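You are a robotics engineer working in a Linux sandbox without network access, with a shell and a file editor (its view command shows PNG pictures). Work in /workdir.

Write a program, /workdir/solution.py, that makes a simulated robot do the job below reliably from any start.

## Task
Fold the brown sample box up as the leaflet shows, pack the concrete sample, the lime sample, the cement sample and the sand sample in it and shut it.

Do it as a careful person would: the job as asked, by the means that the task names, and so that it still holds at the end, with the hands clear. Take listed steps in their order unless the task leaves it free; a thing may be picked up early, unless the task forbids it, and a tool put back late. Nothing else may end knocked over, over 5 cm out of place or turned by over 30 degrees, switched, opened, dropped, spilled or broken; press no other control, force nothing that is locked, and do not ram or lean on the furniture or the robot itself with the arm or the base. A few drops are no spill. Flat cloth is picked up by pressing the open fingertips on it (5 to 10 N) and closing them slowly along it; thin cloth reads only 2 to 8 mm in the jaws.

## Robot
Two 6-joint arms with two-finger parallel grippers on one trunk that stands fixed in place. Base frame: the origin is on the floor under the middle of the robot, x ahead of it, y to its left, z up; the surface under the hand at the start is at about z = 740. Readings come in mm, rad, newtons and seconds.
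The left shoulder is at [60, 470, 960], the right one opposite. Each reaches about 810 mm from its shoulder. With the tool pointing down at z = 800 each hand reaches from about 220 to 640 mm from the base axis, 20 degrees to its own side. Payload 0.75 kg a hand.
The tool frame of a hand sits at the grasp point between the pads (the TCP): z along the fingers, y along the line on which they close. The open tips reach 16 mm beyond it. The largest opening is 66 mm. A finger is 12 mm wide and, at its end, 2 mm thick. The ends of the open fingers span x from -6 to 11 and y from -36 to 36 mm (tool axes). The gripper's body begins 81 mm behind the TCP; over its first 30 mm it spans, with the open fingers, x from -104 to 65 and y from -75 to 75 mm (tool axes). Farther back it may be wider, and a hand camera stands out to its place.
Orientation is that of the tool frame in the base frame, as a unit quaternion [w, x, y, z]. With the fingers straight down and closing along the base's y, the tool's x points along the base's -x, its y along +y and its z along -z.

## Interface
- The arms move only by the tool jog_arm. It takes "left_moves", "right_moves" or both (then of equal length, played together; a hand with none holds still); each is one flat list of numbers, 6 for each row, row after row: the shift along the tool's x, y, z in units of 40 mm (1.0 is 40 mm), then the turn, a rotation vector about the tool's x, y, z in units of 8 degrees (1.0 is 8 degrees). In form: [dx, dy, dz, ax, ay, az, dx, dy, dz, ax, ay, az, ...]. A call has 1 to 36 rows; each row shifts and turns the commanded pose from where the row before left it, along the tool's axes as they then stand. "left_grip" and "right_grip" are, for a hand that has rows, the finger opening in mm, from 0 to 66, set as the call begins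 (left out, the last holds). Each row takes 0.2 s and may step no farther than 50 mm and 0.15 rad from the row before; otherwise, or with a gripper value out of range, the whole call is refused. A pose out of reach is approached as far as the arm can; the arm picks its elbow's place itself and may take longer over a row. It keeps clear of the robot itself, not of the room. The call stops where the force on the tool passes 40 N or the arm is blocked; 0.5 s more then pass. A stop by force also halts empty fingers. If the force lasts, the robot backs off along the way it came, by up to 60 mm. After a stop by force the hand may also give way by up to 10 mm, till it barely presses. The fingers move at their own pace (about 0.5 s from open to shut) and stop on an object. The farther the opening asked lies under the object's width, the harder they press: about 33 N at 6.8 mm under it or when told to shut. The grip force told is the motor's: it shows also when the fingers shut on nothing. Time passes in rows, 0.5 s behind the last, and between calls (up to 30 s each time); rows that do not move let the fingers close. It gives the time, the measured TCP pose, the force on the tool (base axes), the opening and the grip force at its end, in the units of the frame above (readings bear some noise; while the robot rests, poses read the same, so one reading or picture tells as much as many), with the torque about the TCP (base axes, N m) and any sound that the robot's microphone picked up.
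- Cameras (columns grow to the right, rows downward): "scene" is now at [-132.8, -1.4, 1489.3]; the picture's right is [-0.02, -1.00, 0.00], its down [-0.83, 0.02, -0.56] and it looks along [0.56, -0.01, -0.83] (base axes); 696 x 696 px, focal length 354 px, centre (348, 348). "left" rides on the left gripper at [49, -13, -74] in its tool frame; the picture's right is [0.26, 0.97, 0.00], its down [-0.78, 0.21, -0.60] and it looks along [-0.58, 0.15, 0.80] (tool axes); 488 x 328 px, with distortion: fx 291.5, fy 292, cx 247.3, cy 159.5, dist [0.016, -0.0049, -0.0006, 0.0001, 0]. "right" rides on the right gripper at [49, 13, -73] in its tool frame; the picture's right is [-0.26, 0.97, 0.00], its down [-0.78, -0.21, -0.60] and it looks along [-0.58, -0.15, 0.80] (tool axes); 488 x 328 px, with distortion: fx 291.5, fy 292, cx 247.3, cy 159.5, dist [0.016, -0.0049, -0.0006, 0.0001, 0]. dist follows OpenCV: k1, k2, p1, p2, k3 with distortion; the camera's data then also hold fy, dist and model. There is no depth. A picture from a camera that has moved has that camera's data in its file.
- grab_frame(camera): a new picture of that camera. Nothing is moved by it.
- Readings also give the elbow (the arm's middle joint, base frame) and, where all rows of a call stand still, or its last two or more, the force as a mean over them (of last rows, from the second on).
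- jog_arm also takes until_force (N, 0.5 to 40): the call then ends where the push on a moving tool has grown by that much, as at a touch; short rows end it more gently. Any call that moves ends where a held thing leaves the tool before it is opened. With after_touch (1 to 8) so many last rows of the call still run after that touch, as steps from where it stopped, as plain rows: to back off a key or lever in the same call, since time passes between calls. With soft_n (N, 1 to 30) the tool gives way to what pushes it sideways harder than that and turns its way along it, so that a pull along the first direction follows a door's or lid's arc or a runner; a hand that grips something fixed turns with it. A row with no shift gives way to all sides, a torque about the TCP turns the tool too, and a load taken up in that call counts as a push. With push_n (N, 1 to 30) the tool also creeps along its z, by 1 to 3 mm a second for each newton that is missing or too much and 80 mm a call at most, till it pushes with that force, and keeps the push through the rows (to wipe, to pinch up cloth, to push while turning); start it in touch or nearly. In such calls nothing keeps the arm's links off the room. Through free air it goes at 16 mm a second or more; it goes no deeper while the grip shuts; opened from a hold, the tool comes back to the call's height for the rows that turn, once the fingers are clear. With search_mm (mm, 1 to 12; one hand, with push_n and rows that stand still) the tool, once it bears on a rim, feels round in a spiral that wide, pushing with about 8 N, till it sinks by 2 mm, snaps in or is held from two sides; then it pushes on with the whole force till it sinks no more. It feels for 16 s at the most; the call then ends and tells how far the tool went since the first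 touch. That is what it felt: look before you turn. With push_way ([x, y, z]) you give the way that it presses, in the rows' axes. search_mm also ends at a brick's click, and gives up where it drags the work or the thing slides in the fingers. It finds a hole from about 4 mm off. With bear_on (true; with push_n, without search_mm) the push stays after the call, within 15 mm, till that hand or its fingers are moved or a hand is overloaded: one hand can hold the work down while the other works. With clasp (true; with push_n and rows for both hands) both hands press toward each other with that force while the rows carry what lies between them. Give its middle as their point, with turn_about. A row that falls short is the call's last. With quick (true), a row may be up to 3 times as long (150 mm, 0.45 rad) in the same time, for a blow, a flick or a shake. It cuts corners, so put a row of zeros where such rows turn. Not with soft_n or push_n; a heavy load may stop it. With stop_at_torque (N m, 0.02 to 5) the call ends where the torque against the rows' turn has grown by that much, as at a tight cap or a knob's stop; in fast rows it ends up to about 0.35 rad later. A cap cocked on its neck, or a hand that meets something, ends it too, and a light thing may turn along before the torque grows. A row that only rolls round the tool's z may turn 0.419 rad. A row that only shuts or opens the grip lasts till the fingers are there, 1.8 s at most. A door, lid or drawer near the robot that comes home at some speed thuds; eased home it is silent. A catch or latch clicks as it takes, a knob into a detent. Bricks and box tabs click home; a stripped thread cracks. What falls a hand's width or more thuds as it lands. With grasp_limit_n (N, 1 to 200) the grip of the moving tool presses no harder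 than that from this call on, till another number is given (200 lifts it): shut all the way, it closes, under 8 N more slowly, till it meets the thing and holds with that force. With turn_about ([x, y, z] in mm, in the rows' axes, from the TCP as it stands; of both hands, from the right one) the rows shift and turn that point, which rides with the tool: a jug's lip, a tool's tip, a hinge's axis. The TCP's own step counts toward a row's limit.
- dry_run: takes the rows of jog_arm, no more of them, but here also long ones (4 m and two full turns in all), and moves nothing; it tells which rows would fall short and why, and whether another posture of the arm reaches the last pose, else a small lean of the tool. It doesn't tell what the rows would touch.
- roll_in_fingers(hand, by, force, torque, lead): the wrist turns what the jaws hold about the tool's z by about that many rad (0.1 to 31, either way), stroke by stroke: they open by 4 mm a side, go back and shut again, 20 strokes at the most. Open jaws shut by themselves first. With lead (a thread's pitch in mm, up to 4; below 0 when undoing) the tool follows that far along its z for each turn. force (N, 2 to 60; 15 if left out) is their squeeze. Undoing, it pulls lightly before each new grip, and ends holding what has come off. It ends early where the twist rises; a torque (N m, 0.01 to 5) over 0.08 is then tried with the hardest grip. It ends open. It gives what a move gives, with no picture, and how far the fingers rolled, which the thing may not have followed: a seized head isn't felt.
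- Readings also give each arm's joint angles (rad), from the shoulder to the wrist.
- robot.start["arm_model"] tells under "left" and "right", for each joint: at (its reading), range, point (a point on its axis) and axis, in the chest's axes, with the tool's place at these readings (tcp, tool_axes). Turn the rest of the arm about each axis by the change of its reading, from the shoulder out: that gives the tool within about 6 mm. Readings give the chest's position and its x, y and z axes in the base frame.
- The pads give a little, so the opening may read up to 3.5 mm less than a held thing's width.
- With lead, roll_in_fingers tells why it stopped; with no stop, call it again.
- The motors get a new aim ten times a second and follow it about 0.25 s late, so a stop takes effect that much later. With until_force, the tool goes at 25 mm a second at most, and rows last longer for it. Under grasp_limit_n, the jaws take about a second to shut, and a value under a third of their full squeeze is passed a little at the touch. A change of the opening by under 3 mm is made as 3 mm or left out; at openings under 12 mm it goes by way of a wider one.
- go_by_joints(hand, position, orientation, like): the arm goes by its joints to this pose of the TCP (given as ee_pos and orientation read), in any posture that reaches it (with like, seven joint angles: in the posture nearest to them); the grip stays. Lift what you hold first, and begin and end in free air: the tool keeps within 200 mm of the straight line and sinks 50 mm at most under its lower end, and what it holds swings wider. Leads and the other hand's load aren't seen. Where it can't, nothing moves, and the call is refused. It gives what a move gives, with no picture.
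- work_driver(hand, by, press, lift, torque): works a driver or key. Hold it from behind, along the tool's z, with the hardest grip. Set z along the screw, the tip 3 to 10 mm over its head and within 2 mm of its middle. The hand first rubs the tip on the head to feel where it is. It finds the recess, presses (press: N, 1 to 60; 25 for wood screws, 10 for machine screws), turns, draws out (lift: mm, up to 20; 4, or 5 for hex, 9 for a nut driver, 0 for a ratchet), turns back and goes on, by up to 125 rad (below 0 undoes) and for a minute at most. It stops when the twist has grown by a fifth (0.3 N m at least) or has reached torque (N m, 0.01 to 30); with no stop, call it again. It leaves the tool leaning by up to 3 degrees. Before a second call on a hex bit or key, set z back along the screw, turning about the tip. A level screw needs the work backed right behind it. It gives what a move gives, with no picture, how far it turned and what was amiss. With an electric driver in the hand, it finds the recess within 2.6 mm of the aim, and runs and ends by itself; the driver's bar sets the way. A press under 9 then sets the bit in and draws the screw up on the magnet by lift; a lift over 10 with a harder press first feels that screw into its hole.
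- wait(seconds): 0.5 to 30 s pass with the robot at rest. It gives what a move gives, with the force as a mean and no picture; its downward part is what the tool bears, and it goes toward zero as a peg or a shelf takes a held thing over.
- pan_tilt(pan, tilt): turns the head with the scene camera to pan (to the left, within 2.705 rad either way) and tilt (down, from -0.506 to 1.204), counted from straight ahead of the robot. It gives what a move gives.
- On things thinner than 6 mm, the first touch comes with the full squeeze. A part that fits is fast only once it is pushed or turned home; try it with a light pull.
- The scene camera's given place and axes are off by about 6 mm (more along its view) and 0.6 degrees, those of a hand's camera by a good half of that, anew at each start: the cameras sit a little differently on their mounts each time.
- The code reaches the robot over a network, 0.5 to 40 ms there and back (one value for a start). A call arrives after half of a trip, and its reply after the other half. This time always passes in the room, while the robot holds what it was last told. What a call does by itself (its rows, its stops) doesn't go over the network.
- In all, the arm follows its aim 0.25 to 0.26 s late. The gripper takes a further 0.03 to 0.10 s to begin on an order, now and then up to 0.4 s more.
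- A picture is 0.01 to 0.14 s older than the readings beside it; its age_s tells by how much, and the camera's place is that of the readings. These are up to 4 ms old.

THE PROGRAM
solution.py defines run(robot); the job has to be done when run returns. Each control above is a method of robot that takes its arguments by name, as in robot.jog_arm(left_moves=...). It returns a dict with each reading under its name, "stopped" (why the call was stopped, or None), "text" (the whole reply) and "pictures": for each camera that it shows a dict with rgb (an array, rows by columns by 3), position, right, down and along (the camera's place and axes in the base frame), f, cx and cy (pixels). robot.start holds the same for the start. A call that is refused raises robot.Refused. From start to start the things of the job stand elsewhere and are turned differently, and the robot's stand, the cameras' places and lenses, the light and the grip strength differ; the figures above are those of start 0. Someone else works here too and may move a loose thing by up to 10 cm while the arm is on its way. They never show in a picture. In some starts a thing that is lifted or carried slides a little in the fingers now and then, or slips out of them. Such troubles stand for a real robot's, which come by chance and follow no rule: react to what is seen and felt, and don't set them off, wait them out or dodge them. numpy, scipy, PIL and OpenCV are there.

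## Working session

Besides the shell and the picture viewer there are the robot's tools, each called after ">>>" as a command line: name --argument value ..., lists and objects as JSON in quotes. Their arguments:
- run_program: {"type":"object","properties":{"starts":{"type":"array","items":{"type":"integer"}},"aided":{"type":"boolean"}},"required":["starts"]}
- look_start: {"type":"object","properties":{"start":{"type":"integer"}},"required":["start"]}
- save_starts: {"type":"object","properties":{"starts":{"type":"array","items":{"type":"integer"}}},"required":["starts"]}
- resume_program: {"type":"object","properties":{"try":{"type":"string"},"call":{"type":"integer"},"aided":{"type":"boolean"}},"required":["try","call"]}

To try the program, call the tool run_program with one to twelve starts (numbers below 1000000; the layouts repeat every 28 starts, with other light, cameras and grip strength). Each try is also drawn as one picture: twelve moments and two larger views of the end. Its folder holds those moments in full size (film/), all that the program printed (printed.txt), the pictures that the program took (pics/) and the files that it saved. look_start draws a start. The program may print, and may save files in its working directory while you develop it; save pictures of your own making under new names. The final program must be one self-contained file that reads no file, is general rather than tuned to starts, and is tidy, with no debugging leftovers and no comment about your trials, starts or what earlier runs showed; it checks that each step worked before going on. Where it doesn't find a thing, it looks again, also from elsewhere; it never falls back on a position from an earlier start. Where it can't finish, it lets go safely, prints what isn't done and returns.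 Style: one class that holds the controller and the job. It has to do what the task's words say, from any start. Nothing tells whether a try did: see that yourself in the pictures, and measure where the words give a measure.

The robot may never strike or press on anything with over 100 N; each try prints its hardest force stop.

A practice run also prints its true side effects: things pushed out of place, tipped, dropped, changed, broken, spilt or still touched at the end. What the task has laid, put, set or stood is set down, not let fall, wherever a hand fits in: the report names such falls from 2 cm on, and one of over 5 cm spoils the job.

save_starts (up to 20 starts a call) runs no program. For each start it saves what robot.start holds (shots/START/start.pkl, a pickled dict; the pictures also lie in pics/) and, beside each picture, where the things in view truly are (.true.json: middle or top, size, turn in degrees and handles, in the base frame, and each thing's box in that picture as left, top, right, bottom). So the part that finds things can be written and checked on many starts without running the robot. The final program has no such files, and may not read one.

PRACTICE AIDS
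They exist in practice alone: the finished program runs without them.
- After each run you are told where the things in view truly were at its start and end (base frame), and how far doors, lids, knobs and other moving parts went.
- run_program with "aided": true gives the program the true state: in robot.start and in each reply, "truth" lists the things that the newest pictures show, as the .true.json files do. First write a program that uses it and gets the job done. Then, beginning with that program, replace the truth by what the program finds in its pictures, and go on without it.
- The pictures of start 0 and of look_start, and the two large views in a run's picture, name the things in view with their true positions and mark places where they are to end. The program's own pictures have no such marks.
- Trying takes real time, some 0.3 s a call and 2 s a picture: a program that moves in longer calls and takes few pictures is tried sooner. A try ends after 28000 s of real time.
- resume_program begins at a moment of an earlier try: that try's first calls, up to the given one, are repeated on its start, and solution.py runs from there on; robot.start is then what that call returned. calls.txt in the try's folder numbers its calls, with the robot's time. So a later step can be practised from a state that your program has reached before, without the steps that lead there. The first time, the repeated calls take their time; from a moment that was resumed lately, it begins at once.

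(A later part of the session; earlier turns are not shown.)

```bash
cd /workdir; cat src/f_carry.py src/h_shut.py
```

```text
    # ---------------------------------------------------------------- the samples

    def see_samples(self, view):
        """Update the places of all samples; one that is not seen is looked for with a hand's camera."""
        for name in SAMPLES:
            place = self.find_sample(view, name)
            if place is not None:
                place = self.find_sample(view, name, place, 15)
            self.samples[name] = self.search_sample(name) if place is None else place

    def search_sample(self, name):
        for hand in HANDS:
            for x, y in ((400, 100), (450, 320), (350, 320)):
                target = np.array([x, SIDE[hand] * y, TABLE])
                self.travel({hand: self.viewing_aim(hand, target, self.bearing(hand, target), 55, 330)}, {hand: OPEN})
                self.wait(.5)
                place = self.find_sample(self.look(hand), name, target, 180)
                if place is not None:
                    self.park(hand)
                    return place
            self.park(hand)
        raise RuntimeError(f'the {name} is not to be seen')

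    @staticmethod
    def in_box_frame(pose, place):
        return (turn(UP, pose[2]).T @ np.r_[place[:2] - pose[:2], 0])[:2]

    def in_the_way(self, place, goal, margin=0):
        """Whether a sample at this place would be met by the box on its way to a pose, or by the hands there."""
        areas = [(self.box + (goal - self.box) * t, 170, -200, 320) for t in np.linspace(0, 1, 5)]
        for pose, half, front, back in areas + [(goal, 215, -255, 335), (goal, 80, -325, 335)]:
            u, v = self.in_box_frame(pose, place)
            if abs(u) < half + margin and front - margin < v < back + margin:
                return True
        return False

    def clear_space(self, goal):
        """Set aside the samples that are in the way of folding the box at this pose. Tells if there were any."""
        self.see_samples(self.look('scene'))
        names = [name for name in SAMPLES if self.in_the_way(self.samples[name], goal)]
        for name in sorted(names, key=lambda name: -abs(self.samples[name][1])):
            self.set_aside(name, goal)
        return bool(names)

    def set_aside(self, name, goal):
        """Move a sample to the nearest free spot that is within easy reach and out of the way."""
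        place = self.samples[name]
        hand = HANDS[int(place[1] < 0)]
        spots = table_grid(np.arange(max(280, self.table_edge + 50), 620, 15), SIDE[hand] * np.arange(200, 505, 15))
        spots = [spot for spot in spots.reshape(-1, 3)
                 if not self.in_the_way(spot, goal, 22) and self.leaflet_gap(spot[None])[0] > 90
                 and np.linalg.norm((spot - SHOULDER[hand])[:2]) < 550
                 and all(np.linalg.norm(spot[:2] - other[:2]) > 95 for key, other in self.samples.items() if key != name)]
        if not spots:
            raise RuntimeError(f'there is no room to set the {name} aside')
        self.carry(hand, name, min(spots, key=lambda spot: np.linalg.norm(spot[:2] - place[:2])), range(0, 360, 15))

    @staticmethod
    def grip_aim(place, bearing, lean):
        """The aim for gripping a sample that stands on this point."""
        return place + 19 * UP, leaning(np.r_[cos_sin(bearing), 0], lean), TIP - 7 * UP, ZERO

    def plan_carry(self, hand, name, source, goal, goal_bearings):
        """The hand's lean, and its bearings for taking a sample and for setting it down."""
        others = np.array([[*place[:2], TABLE + 25, 36 if key == CONCRETE else 24]
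                           for key, place in self.samples.items() if key != name])

        def cost(place, bearing, lean, width):
            aim = self.grip_aim(place, bearing, lean)
            q = self.joints_for(hand, aim)
            if q is None or abs(q[5]) > 2.7 or q[4] < .3 or self.stretch(hand, self.above(aim)) > REACH - 10:
                return np.inf
            cloud = self.hand_cloud(hand, aim, width)
            gap = min((np.linalg.norm(cloud[:, None] - others[:, :3], axis=2) - others[:, 3]).min(), self.card_gap(cloud))
            return (abs(wrap(bearing - self.bearing(hand, place))) / 10 + abs(lean) / 2 + 40 * max(abs(q[3]) - 1.2, 0)
                    + 4 * max(12 - gap, 0) + 5 * max(25 - self.clearance(hand, aim, width), 0))

        bearings = self.samples[name][2] + np.array([0, 180]) if name == CONCRETE else range(0, 360, 15)
        plans = []
        for lean in range(-24, 49, 8):
            take = min((cost(source, bearing, lean, OPEN), bearing) for bearing in bearings)
            put = min((cost(goal, bearing, lean, 52), bearing) for bearing in goal_bearings)
            plans.append((take[0] + put[0], lean, take[1], put[1]))
        if np.isinf(min(plans)[0]):
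            raise RuntimeError(f'the {name} is out of reach')
        return min(plans)[1:]

    def low_route(self, hand, put):
        """The lowest way for a load to an aim: straight, or past one side of the raised lid."""
        routes = [self.route(hand, [put], CARRY_HEIGHT)]
        v = min(self.in_box_frame(self.box, self.aimed[hand][0])[1], 260)
        for u in (165, -165) if v > 70 else ():
            stops = [(self.at(u, v, CARRY_HEIGHT), *self.aimed[hand][1:]), (self.at(u, 70, CARRY_HEIGHT), *put[1:])]
            if all(self.joints_for(hand, stop) is not None and self.stretch(hand, stop) < REACH
                   and self.clearance(hand, stop) > 25 and stop[0][0] > self.table_edge + 40 for stop in stops):
                routes.append(self.route(hand, stops + [put], CARRY_HEIGHT))
        return min(routes, key=lambda route: max(aim[0][2] for aim in route) + len(route))

    def carry(self, hand, name, goal, goal_bearings):
        """Take a sample, carry it low, and set it down on the goal."""
        self.park(*(set(HANDS) - {hand}))
        for _ in range(3):
            expected = self.samples[name]
            lean, bearing, goal_bearing = self.plan_carry(hand, name, np.r_[expected[:2], TABLE], goal, goal_bearings)
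            over = self.backed(self.grip_aim(np.r_[expected[:2], TABLE], bearing, lean), 80, 30)
            self.travel({hand: over}, {hand: OPEN})
            self.move({hand: over})
            self.wait(.5)
            place = self.find_sample(self.look(hand), name, expected, 110)
            if place is None:
                raise RuntimeError(f'the {name} is no longer where it was')
            self.samples[name] = place
            if np.linalg.norm(place[:2] - expected[:2]) < 12:
                break
        if name == CONCRETE:
            bearing += wrap(2 * (place[2] - bearing)) / 2
        take, put = self.grip_aim(np.r_[place[:2], TABLE], bearing, lean), self.grip_aim(goal, goal_bearing, lean)
        self.move({hand: self.backed(take, 35)})
        self.settle(hand)
        self.move({hand: take}, step=10)
        self.move({hand: take}, {hand: 0}, rows=6, grasp_limit_n=20)
        width = self.reading[hand + '_width']
        if abs(width - (BLOCK[1] if name == CONCRETE else 2 * JAR_RADIUS) + 1.5) > 4.5:
            raise RuntimeError(f'the {name} is not in the fingers')
        self.in_hand = hand
        self.move({hand: self.above(take, CARRY_HEIGHT)}, step=15)
        self.trim[hand] = np.zeros(6)
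        self.move({hand: self.low_route(hand, put)}, step=25)
        self.settle(hand)
        if self.reading[hand + '_width'] < width - 6:
            self.in_hand = None
            raise RuntimeError(f'the {name} has slipped out')
        self.move({hand: (put[0] + 14 * UP, *put[1:])}, step=10)
        self.settle(hand)
        self.move({hand: (*put[:3], -UP)}, step=4)
        self.move({hand: self.aimed[hand]}, {hand: width + 10}, rows=3, grasp_limit_n=200)
        self.in_hand = None
        self.move({hand: self.above(put, 80)}, step=15)
        self.samples[name] = np.r_[goal[:2], goal_bearing]

    def packed(self, name):
        u, v = self.in_box_frame(self.box, self.samples[name])
        return abs(u) < 72 and -50 < v < 50

    def pack(self):
        """Set the samples in two rows, each hand filling the row on its own side, the block first."""
        self.locate_box(view := self.clear_view())
        self.see_samples(view)
        for _ in range(len(SAMPLES) + 2):
            loose = [name for name in SAMPLES if not self.packed(name)]
            if not loose:
                return
            name = loose[0]
            hand = HANDS[int(self.samples[name][1] < self.at(0, 50, 0)[1])]
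            taken = [self.in_box_frame(self.box, self.samples[key]) for key in SAMPLES if key not in loose]
            rows = (-21, 27) if name == CONCRETE else (-23, 33)
            cells = [(u * self.near_side(), v) for v in rows[::1 if hand == self.front_hand else -1] for u in (37, -40)]
            free = [cell for cell in cells if all(np.linalg.norm(other - cell) > 35 for other in taken)]
            if not free:
                raise RuntimeError(f'there is no room in the box for the {name}')
            if np.linalg.norm(self.samples[name][:2] - SHOULDER[hand][:2]) > 620:
                self.set_aside(name, self.box)
            bearings = self.box[2] + np.arange(0, 360, 180 if name == CONCRETE else 15)
            self.carry(hand, name, self.at(*free[0], CARD), bearings)
            self.locate_box(view := self.clear_view())
            self.see_samples(view)
        raise RuntimeError('the samples do not all stand in the box')

    # ---------------------------------------------------------------- the lid

    def behind_lid(self, wall, lid, along, width, tilt, force):
        """An aim for a fingertip of the lid hand on the back of the lid, `along` from its hinge,
        with the back wall and the lid at these angles over the table."""
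        way, normal = cos_sin(lid), cos_sin(lid + 90)
        v, z = np.array([71.7, CARD / 2]) + 43.1 * cos_sin(wall) + along * way - normal * CARD / 2
        return self.finger(self.lid_hand, v, z, width, tilt, -force * normal[0], force * normal[1])

    def lid_end(self):
        """The place (v, z) of the crease between the lid and its flap."""
        wall = self.folds.get('back wall', 0)
        return np.array([71.7, 0]) + 43.1 * cos_sin(wall) + 133 * cos_sin(wall + self.folds.get('lid', 0))

    def see_lid(self, views):
        """Find the angles of the back wall and the lid, which may be far from what is expected of them."""
        sprung = [(wall, lid) for wall in range(0, 57, 14) for lid in range(0, 57, 14)]
        self.choose_shape(views, self.folding, sprung + [(70, 70), (75, 90), (88, 78), (88, 92)])
        self.track(views, self.folding)

    def raise_back_wall(self):
        """Lift the lid by its flap until it leaves room for a finger under it, then push it up until
        the back wall stands against the ears."""
        hand = self.lid_hand

        def by_flap(angle, force):
            point, axes, offset, lift = self.behind_lid(angle * .8, angle * 1.06, 134, OPEN, 34 + angle / 5, force)
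            return point, axes, offset, lift - self.box_axes() @ np.r_[0, cos_sin(angle)] * force * 1.5

        def under(angle, share):
            bend = self.folds.get('lid', 0)
            lid = angle + bend + share * (.64 * max(bend, 0) + 10)
            return self.behind_lid(angle, lid, 112, OPEN, np.interp(angle, (30, 90), (45, 30)), 1.2 * share)

        self.folding = ['back wall', 'lid']
        self.bring_box()
        self.bear_down(self.front_hand, self.finger(self.front_hand, -10, CARD, 0, 20, 0, -15))
        if self.lid_end()[1] < 15:
            self.come_down(hand, self.finger(hand, 280, 16, OPEN, 34), OPEN)
            self.move({hand: [self.finger(hand, 263, 5, OPEN, 34), self.finger(hand, 251, 3, OPEN, 34, 2)]}, step=5)
            self.move({hand: [by_flap(angle, 1.2) for angle in range(5, 46, 5)]}, step=8)
            self.move({hand: [by_flap(angle, 0) for angle in (35, 25, 15)] + [self.finger(hand, 275, 25, OPEN, 45)]}, step=12)
            self.see_lid([self.look('scene')])
        v, z = self.lid_end()
        self.come_down(hand, self.finger(hand, v + 32, max(z - 20, 12), OPEN, 45), OPEN)
        self.move({hand: [self.finger(hand, v + ahead, max(z - 25, 3), OPEN, 45) for ahead in (10, -18)]}, step=8)
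        rest = self.folds.get('back wall', 0)
        self.move({hand: [under(angle, min((angle - rest) / 15, 1)) for angle in np.linspace(rest + 5, 70, 7)]}, step=8)
        self.lead(hand, [under(angle, 1) for angle in (78, 86, 91, 91)])
        self.wait(5)
        self.trim[hand] = np.zeros(6)
        self.move({hand: [under(angle, 0) for angle in (80, 65, 50, 35)] + [self.backed(under(35, 0), 90)]}, step=15)
        self.folds['back wall'] = 42
        self.see_lid([self.clear_view()])
        if self.folds['back wall'] < 30:
            raise RuntimeError('the back wall has not come up')

    def cupped(self, tilt, push):
        """The lid hand's aim with its outer fingertip behind the back wall; the less it is tilted,
        the lower its inner fingertip holds the lid."""
        return self.finger(self.lid_hand, 72, 38, OPEN, tilt, push, -3)

    def lay_lid_over(self):
        """Push the lid up and over with the inner finger until the outer one backs the wall."""
        hand, wall, bend = self.lid_hand, self.folds['back wall'], max(self.folds.get('lid', 0), 0)
        self.come_down(hand, self.finger(hand, self.lid_end()[0] + 85, 90, -70, 45), OPEN)
        way = [self.behind_lid(angle, angle * 1.1 + bend, 105, -70, 45, 1)
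               for angle in np.linspace(wall - 10, 90, 6) if angle + bend < 100]
        way += [self.behind_lid(91, lid, along, -70, 45, 3) for lid, along in ((108, 100), (112, 58), (125, 58), (138, 58))
                if lid > 90 + bend]
        self.move({hand: way}, step=10)
        self.lead(hand, [self.cupped(tilt, 2) for tilt in (42, 34, 28, 24, 24)])
        self.folds.update({'back wall': 90, 'lid': 70})
        self.track([self.look('scene')], ['lid'])

    def tuck_flap(self):
        """Bend the flap in past the front wall, and lower it into the box."""
        front, back, finger = self.front_hand, self.lid_hand, partial(self.finger, self.front_hand)

        def tuck(v, z, push=0, lift=0):
            return finger(v, z, -38, 62, push, lift)

        self.move({front: [finger(-68, 46, -36, 56), tuck(-75, 54), tuck(-100, 60), tuck(-95, 82), tuck(-74, 74)]}, step=12)
        self.settle(front)
        self.move({front: [tuck(-69, 69, 2), tuck(-63, 66, 5), tuck(-58, 66, 6)],
                   back: [self.cupped(23, push) for push in (3, 6, 7)]}, step=3, force_step=1.5)
        self.move({front: [tuck(-58, z, 6, -3) for z in (61, 56, 52)],
                   back: [self.cupped(tilt, 7) for tilt in (19, 15, 12)]}, step=3)
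        self.move({front: tuck(-66, 52), back: self.cupped(12, 1)}, step=3, force_step=2)
        self.move({front: [tuck(-90, 54), finger(-90, 85, -38, 50)]}, step=12)
        self.folds.update({'lid': 82, 'flap': 88})

    def press_lid(self):
        """Press the lid's end flush with the walls, give the creases time to set, and let go."""
        front, back = self.front_hand, self.lid_hand
        self.come_down(front, self.finger(front, -48, 85, 0, 45), 0)
        self.lead(front, [self.finger(front, -48, z, 0, 45, 0, -3) for z in (58, 50, 47.5, 47.5)])
        self.wait(20)
        if self.holding_down:
            self.move({back: [self.finger(back, 82, 42, OPEN, 14), self.finger(back, 100, 100, OPEN, 14)]}, step=10)
        self.lift_off(front)
        self.folds.update({'back wall': 88, 'lid': 92})

    def shut(self):
        """Shut the lid, and see that it stays so."""
        if self.folds['back wall'] < 30:
            self.raise_back_wall()
        self.locate_box(self.clear_view())
        if self.folds['back wall'] < 75:
            self.bear_down(self.front_hand, self.finger(self.front_hand, -68, 46, -36, 56, 0, -10), 36)
            self.lay_lid_over()
            self.tuck_flap()
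        self.press_lid()
        self.wait(10)
        self.see_lid([self.clear_view(), self.inspect(self.lid_hand, 0, 20, elevation=35)])
        self.park(*HANDS)
        if self.folds['back wall'] < 80 or self.folds['back wall'] + self.folds['lid'] < 174:
            raise RuntimeError('the lid has not stayed shut')
```

```bash
cd /workdir; cat src/x_run.py dev.py job.py mk.py; cat tr.sh st.sh lg.sh; cat mock.py; cat tmp/show.py; cat ed.py
```

```text
    # ---------------------------------------------------------------- the job

    def let_go(self):
        """After a mishap: set down what is held, open the fingers, draw the hands back and park them."""
        if self.in_hand and self.reading[self.in_hand + '_width'] > 25:
            point, axes, offset, _ = self.aimed[self.in_hand]
            with suppress(RuntimeError):
                self.move({self.in_hand: (np.r_[point[:2], TABLE + 20], axes, offset, ZERO)}, step=5, until_force=20)
        self.holding_down = self.in_hand = None
        for hand in HANDS:
            tcp, axes = self.true_pose(hand)
            here = self.aimed[hand] = tcp + axes @ TIP, axes, TIP, ZERO
            self.trim[hand] = np.zeros(6)
            if here[0][2] < TABLE + 100 or self.card_gap(self.hand_cloud(hand, here)) < 15:
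                width = self.reading[hand + '_width']
                self.move({hand: here}, {hand: min(width + 10, OPEN) if width > 3 else 0}, rows=3, grasp_limit_n=200)
                self.move({hand: [self.backed(here, 45), self.above(self.backed(here, 45), 130)]}, step=15)
        self.park(*HANDS)

    def take_stock(self):
        """Find the box again, and how far the folds that were being made have got."""
        for _ in range(2 if self.folding else 0):
            scene = self.look('scene')
            self.locate_box(scene, .3)
            if self.folding == FRONT:
                self.see_front([scene])
            elif 'lid' in self.folding:
                self.see_lid([scene])
            else:
                self.measure([scene], *self.folding)

    def attempt(self, step, tries=6):
        """Do a step; if it goes wrong, let go, look and do it again. Gives the last trouble if it never works."""
        troubles, trouble = (RuntimeError, ValueError, self.robot.Refused), None
        for _ in range(tries):
            try:
                if trouble:
                    self.let_go()
                    self.take_stock()
                step()
                return None
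            except troubles as error:
                trouble = error
        with suppress(*troubles):
            self.let_go()
        return trouble

    def steps(self):
        """The job, in the leaflet's order."""
        return [('finding the flat box', self.calibrate),
                ('raising the near side', partial(self.fold_side, -1)),
                ('raising the far side', partial(self.fold_side, 1)),
                ('folding the front ears in', lambda: self.fold_ears(self.front_hand)),
                ('folding the back ears in', lambda: self.fold_ears(self.lid_hand)),
                ('rolling the front wall over the ears', self.fold_front),
                ('clicking its tabs home', self.click_front),
                ('raising the near wing', partial(self.fold_wing, -1)),
                ('raising the far wing', partial(self.fold_wing, 1)),
                ('raising the flap', self.fold_flap),
                ('raising the back wall', self.raise_back_wall),
                ('packing the samples', self.pack),
                ('shutting the lid', self.shut)]

    def do_job(self):
        steps = self.steps()
        for i, (_, step) in enumerate(steps):
            if trouble := self.attempt(step):
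                print(f'Stopped, as {trouble}. Not done: {", ".join(name for name, _ in steps[i:])}.')
                return
        print('The box is folded, packed and shut.')


def run(robot):
    BoxPacker(robot).do_job()


# ======================================================== dev harness
import pickle, traceback, time
np.set_printoptions(precision=1, suppress=True, linewidth=220)
LOG = []
def log(*a):
    LOG.append(' '.join(str(x) for x in a)); open('log.txt', 'w').write('\n'.join(LOG) + '\n')
def short(n): return n.replace('brown sample box', '').strip()
ABBR = {'left side': 'S-', 'right side': 'S+', 'left back ear': 'BE-', 'right back ear': 'BE+', 'left front ear': 'FE-', 'right front ear': 'FE+',
        'front wall': 'fw', 'wall top': 'wt', 'inner wall': 'iw', 'back wall': 'bw', 'lid': 'lid', 'left lid wing': 'W-', 'right lid wing': 'W+', 'lid flap': 'fl'}
class Dev(BoxPacker):
    split = (); tries = 3; folding = []
    def __init__(s, robot):
        s.calls = 0; s.stage = 0; s.T = {}; s.seen = {}; s.shown = {}; s.quiet = False; s.tag = ''
        class Cnt:
            def __getattr__(_, k):
                f = getattr(robot, k)
                if not callable(f) or isinstance(f, type): return f
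                def g(**kw): s.calls += 1; return f(**kw)
                return g
        if 'STATE' in globals():
            s.robot = Cnt(); s.reading = {}; s.in_step = True; s.__dict__.update(pickle.loads(STATE)); s.pics = []
            if 'clock' not in s.reading: s.reading = {'text': '', 'stopped': None}; s.wait(.5)
        else: super().__init__(Cnt()); s.note(robot.start)
        s.states = {}; s.pics = []
    def note(s, r):
        super().note(r); s.seen = {short(t['name']): t for t in r.get('truth', [])}; s.T.update(s.seen)
    def state(s):
        o = ''
        if '' in s.T:
            t = s.T['']; b = (*t['centre'][:2], t['yaw'], t['tilt'])
            if s.shown.get('b') is None or np.abs(np.array(b) - s.shown['b']).max() > .6: o += f"box({b[0]:.0f},{b[1]:.0f},{b[2]:.1f},t{b[3]:.0f}) "; s.shown['b'] = np.array(b)
        for n, t in s.seen.items():
            if 'now' in t and abs(t['now'] - s.shown.get(n, 0)) > .9: o += f"{ABBR[n]}={t['now']:.0f} "; s.shown[n] = t['now']
        return o + ' '.join(l for l in s.reading['text'].split('\n') if 'heard' in l) + (s.reading['stopped'] or '')
    def show(s, hands):
        o = f"[{s.reading['clock']:.0f}] {s.tag} "; B = s.box_axes(); I = lambda v: '(' + ','.join(f'{x:.0f}' for x in np.round(v) + 0) + ')'
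        for h in hands:
            p, R = s.true_pose(h); a = s.aimed[h]; at = p + R @ a[2]
            o += f"{h[0]}{I(B.T @ (at - s.at(0, 0, 0)))}e{I(B.T @ (at - a[0]))}"
            if s.reading[h + '_width'] < 64: o += f"w{s.reading[h + '_width']:.0f}"
            if a[3].any(): o += f"F{I(B.T @ s.reading[h + '_contact_force'])}"
            o += ' '
        log(o + s.state()); s.tag = ''
    def move(s, paths, *a, **k):
        import sys
        s.tag = s.tag or f'{sys._getframe(1).f_code.co_name}'
        n = max(len(p) if isinstance(p, list) else 1 for p in paths.values())
        if s.tag in s.split and n > 1:
            t = s.tag
            for i in range(n): s.tag = t; s.move({h: p[min(i, len(p) - 1)] if isinstance(p, list) else p for h, p in paths.items()}, *a, **k)
            return
        try: super().move(paths, *a, **k)
        finally:
            if not s.quiet and (s.tag not in ('travel', 'settle', 'come_down') or s.reading['stopped']): s.show(paths)
            elif not s.quiet and (t := s.state()): log(s.tag, t)
            s.tag = ''
    def wait(s, t):
        super().wait(t)
        if not s.quiet and t > 1: log(f'wait{t}', s.state())
    def view_of(s, c, p):
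        v = super().view_of(c, p); s.pics.append((c, p, {k: x for k, x in s.reading.items() if k not in ('pictures', 'text')}, s.calls, s.box.copy(), dict(s.folds), dict(s.T))); return v
    def track(s, views, free=(), **k):
        r = super().track(views, free, **k)
        if not s.quiet: log('track', [v['camera'] for v in views], f'{r:.2f}', s.box, ' '.join(f'{n}={s.folds[n]:.0f}' for n in free), s.state())
        return r
    def go(s, steps):
        try:
            for i, f in enumerate(steps + [None]):
                if i < s.stage: continue
                s.stage = i
                s.states[i] = (s.calls, pickle.dumps({**{k: v for k, v in s.__dict__.items() if k not in ('robot', 'reading', 'states', 'pics', 'split')}, 'reading': {k: v for k, v in s.reading.items() if k not in ('pictures', 'truth', 'arm_model')}}))
                log(f'=== stage {i} after call {s.calls}')
                def g():
                    try: s.quiet = i == 0; f()
                    except Exception as e: s.quiet = False; log('TROUBLE', ' < '.join(x.name for x in traceback.extract_tb(e.__traceback__)[:0:-1] if x.name not in ('move', 'jog'))[:90], repr(e)[:200]); raise
                    s.quiet = False
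                    if i == 0: log('shares', min(s.shares), s.box, s.state(), s.table_edge, s.leaflet)
                if f and (t := s.attempt(g, s.tries)): log('GAVE UP', t); return
        except Exception: log(traceback.format_exc(limit=-3)[-500:])
        finally: pickle.dump(s.states, open('states.pkl', 'wb')); pickle.dump(s.pics, open('pics.pkl', 'wb'))
def run(robot):
    s=Dev(robot); s.split=()
    s.go([f for _,f in s.steps()])
import sys,pickle,glob
src=''.join(open(f).read() for f in sorted(glob.glob('src/[a-y]_*.py')))+open('dev.py').read()
if len(sys.argv)>2:
    S=pickle.load(open(f'runs/{sys.argv[1]}/states.pkl','rb')); c,b=S[int(sys.argv[2])]; src+=f'STATE={b!r}\n'; print('resume at call',c)
open('solution.py','w').write(src+open('job.py').read()); compile(open('solution.py').read(),'s','exec')
#!/bin/bash
# tr.sh RUN: troubles per start
cd /workdir; for d in runs/$1_start*; do echo "## $d: $(grep '=== stage' $d/log.txt | tail -1)"; awk '/=== stage/{s=$3} /TROUBLE/{print s": "$0}' $d/log.txt | sed "s/TROUBLE //; s/RuntimeError//; s/ (the readings.*//; s/; the commanded.*//; s/ < /</g" | cut -c1-170; done
#!/bin/bash
# st.sh RUN START STAGE: that stage's log
cd /workdir; sed 's/  */ /g' runs/$1_start$2/log.txt | awk -v k=$3 '/=== stage/{p=($3==k)} p' | sed 's/; the commanded.*//; s/ (the readings.*//' | cut -c1-${W:-150}
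#!/bin/bash
# lg.sh [n] [start]: last n lines of the newest log (of that start)
cd /workdir; cat ${D:-$(ls -d runs/*_start${2:-*} | tail -1)}/log.txt | sed 's/  */ /g' | tail -n ${1:-100}
"""offline stand-in: perfect arms, flat-colour pictures of what the program believes"""
import sys,pickle,json,glob,os,io,contextlib
os.chdir('/workdir/tmp'); G={}; exec(open('/workdir/solution.py').read(),G); globals().update({k:v for k,v in G.items() if not k.startswith('__')})
def truth(n):
    T={}
    for f in glob.glob(f'/workdir/shots/{n}/pics/*.true.json'):
        t=json.load(open(f)); t=t if isinstance(t,list) else t['things']; T.update({x['name']:x for x in t})
    return T
class Mock:
    class Refused(Exception): pass
    def __init__(s,n):
        s.start=pickle.load(open(f'/workdir/shots/{n}/start.pkl','rb')); s.T=truth(n); s.t=0; s.b=None; s.n=n
        s.r={k:v for k,v in s.start.items() if k not in('pictures','arm_model')}; s.r['text']=''
        b=G['BoxPacker'](s); s.pose=dict(b.commanded); s.mount=b.mount; s.calls=0
    def reply(s):
        for h,(p,R) in s.pose.items():
            q=arm_joints(h,p,R); assert q is not None,('unreach',h,p); k=-SIDE[h]; x,y,z,w=Rotation.from_matrix(R).as_quat()
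            s.r.update({h+'_ee_pos':list(p),h+'_orientation':[w,x,y,z],h+'_joint angles':[k*q[0],q[1],0,q[2],k*q[3],q[4],k*q[5]]})
        s.r['clock']=s.t; s.calls+=1; return dict(s.r)
    def jog_arm(s,**k):
        for h in HANDS:
            if h+'_moves' not in k: assert h+'_grip' not in k; continue
            M=np.reshape(k[h+'_moves'],(-1,6)); assert len(M)<=36; p,R=s.pose[h]
            for m in M:
                assert np.linalg.norm(m[:3])*40<=50 and np.radians(np.linalg.norm(m[3:])*8)<=.15
                p=p+R@m[:3]*40; R=R@spin(np.radians(m[3:]*8))
            s.pose[h]=p,R
            if h+'_grip' in k: assert 0<=k[h+'_grip']<=66; s.r[h+'_width']=max(k[h+'_grip'],getattr(s,'held',0))
        s.t+=len(M)*.2+.5; return s.reply()
    def wait(s,seconds): assert .5<=seconds<=30; s.t+=seconds; return s.reply()
    def pan_tilt(s,pan,tilt): return s.reply()
    def go_by_joints(s,hand,position,orientation,like=None):
        w,x,y,z=orientation; s.pose[hand]=np.array(position),Rotation.from_quat([x,y,z,w]).as_matrix(); return s.reply()
    def grab_frame(s,camera):
        c=dict(s.start['pictures'][camera])
        if camera!='scene':
            p,R=s.pose[camera]; c['position']=p+R@s.mount[camera][0]; A=R@s.mount[camera][1]; c.update(right=A[:,0],down=A[:,1],along=A[:,2]); c.pop('dist',0)
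        v=dict(eye=c['position'],axes=G['BoxPacker'].axes_of(c),focal=np.array([c['f'],c.get('fy',c['f'])]),centre=np.array([c['cx'],c['cy']])-.5)
        H,W=c['rgb'].shape[:2]; px=np.stack(np.meshgrid(np.arange(W),np.arange(H)),-1).reshape(-1,2).astype(float); t=s.T['brown sample box']
        im=np.full((H*W,3),140,np.uint8); P=on_level(v,px,0); im[(P[:,0]>640)&(P[:,0]<1100)&(abs(P[:,1])<210)]=200
        im[shows_card(v,panel_frames([*t['centre'][:2],t['yaw']],{}),px)]=(155,135,108); c['rgb']=im.reshape(H,W,3)
        return {'pictures':{camera:c},'text':'','stopped':None}
def blind(M):
    D=G['Dev']; T=M.T; t=T['brown sample box']; pos={k:np.array([*T[k]['centre'][:2],T[k]['yaw']%180]) for k in SAMPLES if k in T}
    for k in SAMPLES: pos.setdefault(k,np.array([560.,400*(-1 if k[0]=='c' else 1),0]))
    def cal(s):
        s.box=np.array([*t['centre'][:2],t['yaw']]); s.shares=[1]; s.front_hand,s.lid_hand=HANDS[::s.near_side()]
        e,l=EDGE.get(M.n,225),{1:535,3:590,9:580,2:620,22:630}.get(M.n,650); s.table_edge=e; s.leaflet=(np.array([l,0,740.]),V,220); s.park(*HANDS)
    D.calibrate=cal; D.confirm_box=lambda s,*a:None; D.see_front=lambda s,v:s.folds.update(zip(FRONT,[(0,48,0),(44,48,0),(90,90,90)][next(M.k)])); M.k=iter(range(3)); D.see_lid=lambda s,v:s.folds.update({'lid':s.folds.get('lid',0),'back wall':max(s.folds.get('back wall',0),12)}); D.note=lambda s,r:(G['BoxPacker'].note(s,r),setattr(s,'clicks',2)); D.look=lambda s,c:{'camera':c}; D.track=lambda s,*a,**k:1; D.measure=lambda s,*a,**k:1
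    D.point_of=lambda s,h:s.aimed[h][0]; D.make_up=lambda s,h:None
    D.find_sample=lambda s,v,k,*a,**kw:s.samples.get(k,pos[k]).copy()
    oc=G['BoxPacker'].carry
    def carry(s,h,k,*a): M.held=39 if k==CONCRETE else 45.5; oc(s,h,k,*a); M.held=0
    D.carry=carry; of=G['BoxPacker'].command_for
    def cf(s,h,a):
        s.at_=getattr(s,'at_',{}); s.at_[h]=a; s.n_=getattr(s,'n_',0)+1
        if s.leaflet and s.n_%3==0 and len(s.at_)==2:
            w={x:M.r[x+'_width'] for x in HANDS}; c=s.clearance(h,a,w[h]); P={x:s.at_[x][0]+(np.vstack([HAND_BODY[x],finger_cloud(w[x])])-s.at_[x][2])@s.at_[x][1].T for x in HANDS}
            d=cKDTree(P['left']).query(P['right'])[0].min() if np.linalg.norm(s.at_['left'][0]-s.at_['right'][0])<350 else 999
            key=f'{s.stage}{s.tag}'
            q=s.joints_for(h,a)
            if q is not None and (q[4]<.2 or abs(q[3])>1.6): M.warn[key+' q4']=f'{q[4]:.2f}/{q[3]:.1f}'
            if c<10: M.warn[key+' room']=min(M.warn.get(key+' room',99),round(c))
            if d<10: M.warn[key+' hands']=min(M.warn.get(key+' hands',99),round(d))
        return of(s,h,a)
    D.command_for=cf; M.warn={}; return M
from scipy.spatial import cKDTree
EDGE={5:265,10:275,13:322,15:280,16:258,18:255,20:236,21:254,23:280,25:255,26:277}
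G['log']=lambda *a:G['LOG'].append(' '.join(str(x) for x in a))
if __name__=='__main__':
    for n in map(int,sys.argv[1:]):
        G['LOG'].clear(); M=blind(Mock(n)); G['run'](M); print(n,f't={M.t:.0f}',M.warn,'\n'.join(G['LOG'][-int(os.environ.get('N',12)):]))
"""show.py RUN lo hi [cam]: montage of the program's pictures taken between calls lo and hi"""
import sys,pickle,cv2,numpy as np
P=[p for p in pickle.load(open(f'/workdir/runs/{sys.argv[1]}/pics.pkl','rb')) if int(sys.argv[2])<=p[3]<=int(sys.argv[3]) and (len(sys.argv)<5 or p[0] in sys.argv[4] or (sys.argv[4]=='hand' and p[0]!='scene'))]
ims=[]
for c,p,r,n,box,folds,T in P[-6:]:
    im=np.ascontiguousarray(p['rgb'][...,::-1]); im=cv2.resize(im[230:394,226:470],(488,328),interpolation=cv2.INTER_CUBIC) if c=='scene' else im.copy()
    cv2.putText(im,f'{n} {c}',(4,16),0,.5,(0,0,255),1); ims.append(im)
while len(ims)%3 and len(ims)>3: ims.append(0*ims[0])
cv2.imwrite('/workdir/tmp/m.png',np.vstack([np.hstack(ims[i:i+3]) for i in range(0,len(ims),3)])); print([p[3] for p in P])
def edit(p,*pairs):
    p='/workdir/'+p; s=open(p).read()
    for a,b in pairs:
        if a not in s: print('MISSING',p,a[:80]); continue
        s=s.replace(a,b)
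    open(p,'w').write(s)
def between(p,a,b,new):
    p='/workdir/'+p; s=open(p).read(); i=s.index(a); j=s.index(b,i) if b else len(s)
    open(p,'w').write(s[:i]+new+s[j:])
```

```bash
cd /workdir; cat src/c_sight.py src/d_find.py
```

```text
    # ---------------------------------------------------------------- sight

    @staticmethod
    def axes_of(picture):
        axes = np.column_stack([picture['right'], picture['down'], picture['along']])
        return Rotation.from_matrix(axes).as_matrix()

    def look(self, camera):
        reply = self.robot.grab_frame(camera=camera)
        self.note(reply)
        return self.view_of(camera, reply['pictures'][camera])

    def view_of(self, camera, picture):
        """A picture made ready for measuring: undistorted, its colours set against the table's."""
        focal = np.array([picture['f'], picture.get('fy', picture['f'])])
        centre = np.array([picture['cx'], picture['cy']])
        rgb = np.asarray(picture['rgb'], np.float32)
        if 'dist' in picture:
            matrix = np.array([[focal[0], 0, centre[0]], [0, focal[1], centre[1]], [0, 0, 1]])
            rgb = cv2.undistort(rgb, matrix, np.array(picture['dist'], float))
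        view = {'camera': camera, 'focal': focal, 'centre': centre,
                'q': self.read_joints(camera) if camera in HANDS else None,
                'told': (np.array(picture['position'], float), self.axes_of(picture))}
        view = self.placed(view)
        if camera not in self.table_colour:
            grid = table_grid(np.arange(330, 530, 6), np.arange(-480, 480, 6))
            colours = sample(cv2.blur(rgb, (3, 3)), project(view, grid)).reshape(-1, 3)
            colours = colours[colours[:, 1] > .72 * np.nanpercentile(colours[:, 1], 80)]
            hue = colours[:, 0] / colours[:, 2]
            self.table_colour[camera] = np.median(colours[hue < np.percentile(hue, 5) * 1.15], 0)
        view['rgb'] = rgb = cv2.GaussianBlur(rgb, (0, 0), .7) / self.table_colour[camera]
        red, green, blue = cv2.split(cv2.blur(rgb, (3, 3)) + .01)
        other = ((green < .66) & (red < 1.2 * blue)) | (red > 1.45 * green) | (green > 1.6 * blue)
        other = cv2.dilate(other.astype(np.uint8), np.ones((3, 3) if camera == 'scene' else (7, 7)))
        view['card'] = np.where(other, np.nan, (rgb[..., 0] - rgb[..., 2]) / .35).astype(np.float32)
        return view

    def placed(self, view, arm_error=None, camera_error=None):
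        """The view with its camera where it truly is."""
        camera = view['camera']
        error = self.camera_error[camera] if camera_error is None else camera_error
        eye, axes = view['told']
        if camera in HANDS:
            read_tcp, read_axes = arm_links(camera, view['q'])[:2]
            tcp, true_axes = self.true_pose(camera, view['q'], arm_error)
            change = true_axes @ read_axes.T
            eye, axes = tcp + change @ (eye - read_tcp), change @ axes
        return {**view, 'eye': eye + axes @ error[:3], 'axes': axes @ spin(error[3:])}

    @staticmethod
    def match_outline(view, frames, radius):
        """Pair points of the box's silhouette with the card's edge, sought `radius` pixels to either
        side. Gives the points' places in RIM, the edge's pixels, its normals, and how many were sought."""
        points = on_panels(frames, RIM_PANEL, RIM[:, :3])
        pixels = project(view, points)
        index = np.flatnonzero(np.isfinite(sample(view['card'], pixels)))
        if len(index) == 0:
            return index, np.zeros((0, 2)), np.zeros((0, 2)), 0
        ahead = on_panels(frames, RIM_PANEL[index], RIM[index, :3] + RIM[index, 3:])
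        pixels = pixels[index]
        normals = (project(view, ahead) - pixels) @ np.array([[0, 1], [-1, 0]])
        normals /= np.linalg.norm(normals, axis=1)[:, None] + 1e-9
        broad = np.maximum(2.5, 4 * view['focal'][0] / np.linalg.norm(points[index] - view['eye'], axis=1))
        sides = [shows_card(view, frames, pixels + normals * np.reshape(reach, (-1, 1)))
                 for reach in (-broad, -.05, .05, broad)]
        edge = (sides[0] == sides[1]) & (sides[1] != sides[2]) & (sides[2] == sides[3])
        if not edge.any():
            return index[:0], np.zeros((0, 2)), np.zeros((0, 2)), 0
        index, pixels = index[edge], pixels[edge]
        normals = normals[edge] * np.where(sides[1][edge], 1, -1)[:, None]
        steps = np.arange(-radius - 2.5, radius + 2.6, .5)
        profile = sample(view['card'], pixels[:, None] + normals[:, None] * steps[:, None])
        drop = profile[:, :-10] + profile[:, 2:-8] - profile[:, 8:-2] - profile[:, 10:]
        steps, sought = steps[5:-5], np.isfinite(drop[:, drop.shape[1] // 2]).sum()
        best = np.nan_to_num(drop * (1 - .3 * abs(steps) / radius)).argmax(1)
        window = np.clip(best[:, None] + np.arange(11), 0, profile.shape[1] - 1)
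        cut = np.take_along_axis(profile, window, 1)
        inside, outside = cut[:, :2].mean(1), cut[:, -2:].mean(1)
        found = (inside - outside > .35) & (outside < .5) & np.isfinite(cut).all(1)
        share = (cut[found] - outside[found, None]) / (inside - outside)[found, None]
        shift = steps[best[found]] + .5 * (np.clip(share, 0, 1)[:, 1:-1].sum(1) - 4.5)
        return index[found], pixels[found] + normals[found] * shift[:, None], normals[found], sought

    def fit(self, model, start, mean, spread, radii):
        """Fit the numbers x so that the box's silhouette lies on the card's edges. model(x) gives
        pairs of a view and panel frames. Returns x, its spread, and each view's share of edges met."""
        def misses(x):
            return [((project(view, on_panels(frames, RIM_PANEL[index], RIM[index, :3])) - pixels)
                     * normals).sum(1) for (view, frames), (index, pixels, normals, _) in zip(model(x), matches)]

        def residuals(scaled):
            miss = np.concatenate(misses(mean + scaled * spread))
            soft = max(.7, radius / 6)
            return np.r_[np.sign(miss) * np.sqrt(np.log1p((miss / soft) ** 2)) * .5, scaled]

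        x = np.array(start, float)
        for radius in radii:
            matches = [self.match_outline(view, frames, radius * (.4 if view['camera'] == 'scene' else 1) + 1)
                       for view, frames in model(x)]
            result = least_squares(residuals, (x - mean) / spread, max_nfev=6, ftol=1e-3)
            x = mean + result.x * spread
        doubt = spread * np.sqrt(np.diag(np.linalg.inv(result.jac.T @ result.jac)))
        return x, doubt, [(abs(miss) < 1.5).sum() / max(match[3], 30) for miss, match in zip(misses(x), matches)]

    def track(self, views, free=(), shift=4., radii=(12, 6, 3)):
        """Update the box's pose, and the angles of the folds named in `free`, from these views.
        Returns the share of the silhouette that the best of the views confirms."""
        def model(x):
            frames = panel_frames(x[:3], {**self.folds, **dict(zip(free, x[3:]))})
            return [(view, frames) for view in views]

        start = np.r_[self.box, [self.folds.get(name, 0) for name in free]]
        x, _, shares = self.fit(model, start, start, np.r_[shift, shift, shift / 2, [10] * len(free)], radii)
        self.box = x[:3]
        self.folds.update(zip(free, x[3:]))
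        return max(shares)

    def find_blank(self, view):
        """Seek the flat blank all over the table. Returns how well it was found."""
        cell = 4.
        xs, ys = np.arange(40, 880, cell), np.arange(-660, 660, cell)
        card = np.nan_to_num(np.clip(sample(view['card'], project(view, table_grid(xs, ys))), 0, 1) - .5)
        ticks = np.arange(-64, 65) * cell
        flat = np.zeros((len(ticks),) * 2, np.float32)
        for panel in PANELS.values():
            for outline in panel[3]:
                corners = (np.array(outline) - [0, 60])[:, ::-1] / cell + 64
                cv2.fillConvexPoly(flat, np.round(corners * 16).astype(np.int32), 1, shift=4)
        pattern = 2 * flat - cv2.dilate(flat, np.ones((15, 15)))
        found = []
        for yaw in range(0, 360, 4):
            turned = cv2.warpAffine(pattern, cv2.getRotationMatrix2D((64, 64), yaw, 1), flat.shape)
            _, score, _, (j, i) = cv2.minMaxLoc(cv2.matchTemplate(card, turned, cv2.TM_CCORR))
            found.append((score, *(np.array([xs[i + 64], ys[j + 64]]) - 60 * cos_sin(yaw + 90)), yaw))
        first = max(found)
        second = max(f for f in found if abs(wrap(f[3] - first[3])) > 90)
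        self.folds, tried = {}, []
        for _, x, y, yaw in (first, second):
            self.box = np.array([x, y, wrap(yaw)], float)
            tried.append((self.track([view], shift=15, radii=(15, 8, 4, 3)), tuple(self.box)))
        share, box = max(tried)
        self.box = np.array(box)
        return share

    def find_surroundings(self, view):
        """The table's near edge, and the line on which the leaflet stands."""
        xs, ys = np.arange(170, 950, 3.), np.arange(-560, 560, 4.)
        colours = np.nan_to_num(sample(view['rgb'], project(view, table_grid(xs, ys))))
        light = colours.min(2)
        rise = np.median(light[3:] - light[:-3], 1)
        self.table_edge = xs[np.flatnonzero((abs(rise) > .05) & (xs[3:] < 380)).max(initial=0)]
        white = (light > 1.15) & (xs > 450)[:, None]
        labels, count = ndimage.label(white)
        sheet = labels == 1 + np.argmax(np.bincount(labels.ravel(), minlength=2)[1:])
        columns = np.flatnonzero(sheet.any(0))
        if len(columns) < 50:
            raise RuntimeError('the leaflet is not in view')
        foot = np.c_[xs[sheet.argmax(0)[columns]], ys[columns]]
        lines = [(a, unit(b - a)) for a in foot[::4] for b in foot[::4] if b[1] > a[1] + 120]
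        foot = max((foot[abs((foot - a) @ [way[1], -way[0]]) < 7] for a, way in lines), key=len)
        slope, offset = np.polyfit(foot[:, 1], foot[:, 0], 1)
        ends = np.array([[slope * y + offset, y, TABLE] for y in foot[[0, -1], 1]])
        self.leaflet = ends.mean(0), unit(ends[1] - ends[0]), np.linalg.norm(ends[1] - ends[0]) / 2 + 10

    def find_sample(self, view, name, near=None, span=130):
        """Seek a sample all over the table, or near a place. Gives (x, y, yaw), or None."""
        cell, margin = 3. if near is None else 1.5, 66
        xs, ys = ((np.arange(150, 820, cell), np.arange(-680, 680, cell)) if near is None else
                  [c + np.arange(-span - margin, span + margin, cell) for c in near[:2]])
        grid = table_grid(xs, ys, BLOCK[2] if name == CONCRETE else JAR_HEIGHT - JAR_LID / 2)
        red, green, blue = cv2.split(sample(view['rgb'], project(view, grid)) + .01)
        half = int(margin / cell)
        x, y = np.mgrid[-half:half + 1, -half:half + 1] * cell
        sight = grid[len(xs) // 2, len(ys) // 2] - view['eye']
        if name == CONCRETE:
            plain = (green > .55) & (red < 1.3 * blue) & (red > .85 * blue) & (green < 1.25 * blue)
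            light = np.uint8(np.clip(np.where(plain, green, np.median(np.r_[green[plain], 1])) * 128, 0, 255))
            light = cv2.morphologyEx(np.where(plain, light / cv2.medianBlur(light, int(130 / cell) | 1), .9),
                                     cv2.MORPH_CLOSE, np.ones((int(9 / cell) | 1,) * 2))
            feature = 5 * (np.clip(light, 1, 1.2) if view['camera'] == 'scene' else np.clip(light, .8, 1.3))
            foot = sight[:2] * BLOCK[2] / (sight[2] - BLOCK[2])
            patterns = {yaw: self.block_patterns(x, y, yaw, foot) for yaw in range(0, 180, 12 if near is None else 4)}
        else:
            feature = np.nan_to_num(np.clip(LID_COLOURS[name](red, green, blue), 0, 1))
            skirt = sight[:2] / sight[2] * JAR_LID
            rim = np.min([np.hypot(x - skirt[0] * t, y - skirt[1] * t) for t in np.linspace(-.5, .5, 5)], 0) - JAR_RADIUS
            inside, outside = (rim < 0) & (rim > -14), (rim >= 0) & (rim < 9)
            patterns = {0: [inside / inside.sum() - outside / outside.sum()]}
        free = self.leaflet_gap(table_grid(xs, ys).reshape(-1, 3)).reshape(feature.shape) > 25
        free &= (xs > self.table_edge)[:, None]
        found = []
        for yaw, parts in patterns.items():
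            scores = np.array([cv2.matchTemplate(np.float32(feature), np.float32(part), cv2.TM_CCORR) for part in parts])
            _, score, _, (j, i) = cv2.minMaxLoc((scores.min(0) + scores.mean(0)) / 2 * free[half:-half, half:-half])
            found.append((score, xs[i + half], ys[j + half], yaw))
        self.score = max(found)[0]
        return np.array(max(found)[1:]) if max(found)[0] > (.5 if name == CONCRETE and view['camera'] == 'scene' else .33) else None

    @staticmethod
    def block_patterns(x, y, yaw, foot):
        """For each edge of the block's light top, weights that set it against the table beyond
        the side faces, which reach as far as `foot` in the picture."""
        ways = np.array([cos_sin(yaw + 90 * k) for k in range(4)])
        beyond = np.array([(np.stack([x, y], -1) - foot * t) @ ways.T - BLOCK[[0, 1, 0, 1]] / 2
                           for t in np.linspace(0, 1, 5)])
        top, outline, edge = beyond[0].max(2), beyond.max(3).min(0), beyond[0].argmax(2)
        bands = [((top < 0) & (top > -9) & (edge == k), (outline >= 0) & (outline < 7) & (edge == k)) for k in range(4)]
        return [inside / inside.sum() - outside / max(outside.sum(), 1) for inside, outside in bands]

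    def viewing_aim(self, hand, target, bearing, elevation, distance, roll=0):
        """The aim at which the hand's camera looks at a target from this bearing and elevation."""
        back = np.r_[cos_sin(bearing) * cos_sin(elevation)[0], cos_sin(elevation)[1]]
        right = unit(np.cross(UP, back))
        camera = turn(back, roll) @ np.column_stack([right, np.cross(-back, right), -back]) @ turn(U, -9)
        axes = camera @ self.mount[hand][1].T
        return target + back * distance + axes @ (TIP - self.mount[hand][0]), axes, TIP, ZERO

    def bearing(self, hand, point):
        """The direction, in degrees, from a point to the hand's shoulder."""
        return np.degrees(np.arctan2(*(SHOULDER[hand] - point)[1::-1]))

    def survey_aims(self, hand, count=8):
        """Aims from which the hand sees the blank, as unlike each other as can be."""
        aims = []
        for v, bearing, elevation, distance, roll in np.ndindex(2, 5, 4, 3, 3):
            target = self.at(0, 150 * v - 20, 0)
            aim = self.viewing_aim(hand, target, self.bearing(hand, target) + 25 * (bearing - 2),
                                   28 + 14 * elevation, 230 + 55 * distance, 35 * (roll - 1))
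            q = self.joints_for(hand, aim)
            if (q is not None and q[4] > .4 and abs(q[3]) < 1.2 and abs(q[5]) < 2.4
                    and 85 < aim[0][2] - TABLE < 200 and self.stretch(hand, aim) < REACH
                    and self.clearance(hand, aim) > 60):
                aims.append((q, aim))
        if len(aims) < count:
            raise RuntimeError(f'the {hand} hand has no view of the blank')
        joints, chosen = np.array([q for q, _ in aims]), [0]
        while len(chosen) < count:
            chosen.append(np.linalg.norm(joints[:, None] - joints[chosen], axis=2).min(1).argmax())
        route, q = [], self.joints[hand]
        while chosen:
            nearest = min(chosen, key=lambda i: abs(joints[i] - q).max())
            chosen.remove(nearest)
            route.append(aims[nearest][1])
            q = joints[nearest]
        return route

    def calibrate(self):
        """Find how far the readings of the arms and cameras are off, from views of the flat blank."""
        self.park(*HANDS)
        self.note(self.robot.pan_tilt(pan=0., tilt=.95))
        scenes, views = [], []
        for hand in HANDS:
            for _ in range(3):
                scene = self.see_blank()
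                before, seen = self.box.copy(), []
                self.find_surroundings(scene)
                for aim in self.survey_aims(hand):
                    self.travel({hand: aim}, {hand: OPEN}, height=80)
                    self.wait(.5)
                    seen.append(self.look(hand))
                self.park(hand)
                self.see_blank()
                if np.linalg.norm(self.box - before) < 2:
                    break
            scenes.append(before)
            views.append([scene] + seen)
        self.adjust(scenes, views)
        self.find_surroundings(self.look('scene'))
        self.front_hand, self.lid_hand = HANDS[::self.near_side()]

    def adjust(self, boxes, views):
        """Fit the errors of both arms and all cameras, and the blank's pose, to both hands' views."""
        def model(x):
            arms, cameras = dict(zip(HANDS, x[6:24].reshape(2, 9))), dict(zip(CAMERA_SPREAD, x[24:].reshape(3, 6)))
            frames = [panel_frames(pose, {}) for pose in x[:6].reshape(2, 3)]
            return [(self.placed(view, arms.get(view['camera']), cameras[view['camera']]), frame)
                    for frame, series in zip(frames, views) for view in series]

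        spread = np.r_[[30, 30, 5] * 2, ARM_SPREAD, ARM_SPREAD, np.ravel(list(CAMERA_SPREAD.values()))]
        mean = np.r_[np.ravel(boxes), np.zeros(36)]
        x, self.doubt, shares = self.fit(model, mean, mean, spread, (60, 45, 30, 20, 12, 6, 3, 3))
        self.shares = shares
        if min(np.median(part) for part in np.array_split(shares, 2)) < .6:
            raise RuntimeError('the views of the blank do not agree')
        self.box = x[3:6]
        self.arm_error = dict(zip(HANDS, x[6:24].reshape(2, 9)))
        self.camera_error = dict(zip(CAMERA_SPREAD, x[24:].reshape(3, 6)))
        for hand in HANDS:
            self.aimed[hand] = (*self.true_pose(hand), ZERO, ZERO)

    def see_blank(self):
        for _ in range(3):
            view = self.look('scene')
            if self.find_blank(view) > .45:
                return view
        raise RuntimeError('the flat box is not in view')

    def box_axes(self):
        return turn(UP, self.box[2])

    def at(self, u, v, z):
        """A point of the box frame in the base frame."""
        return np.array([self.box[0], self.box[1], TABLE]) + self.box_axes() @ [u, v, z]
```

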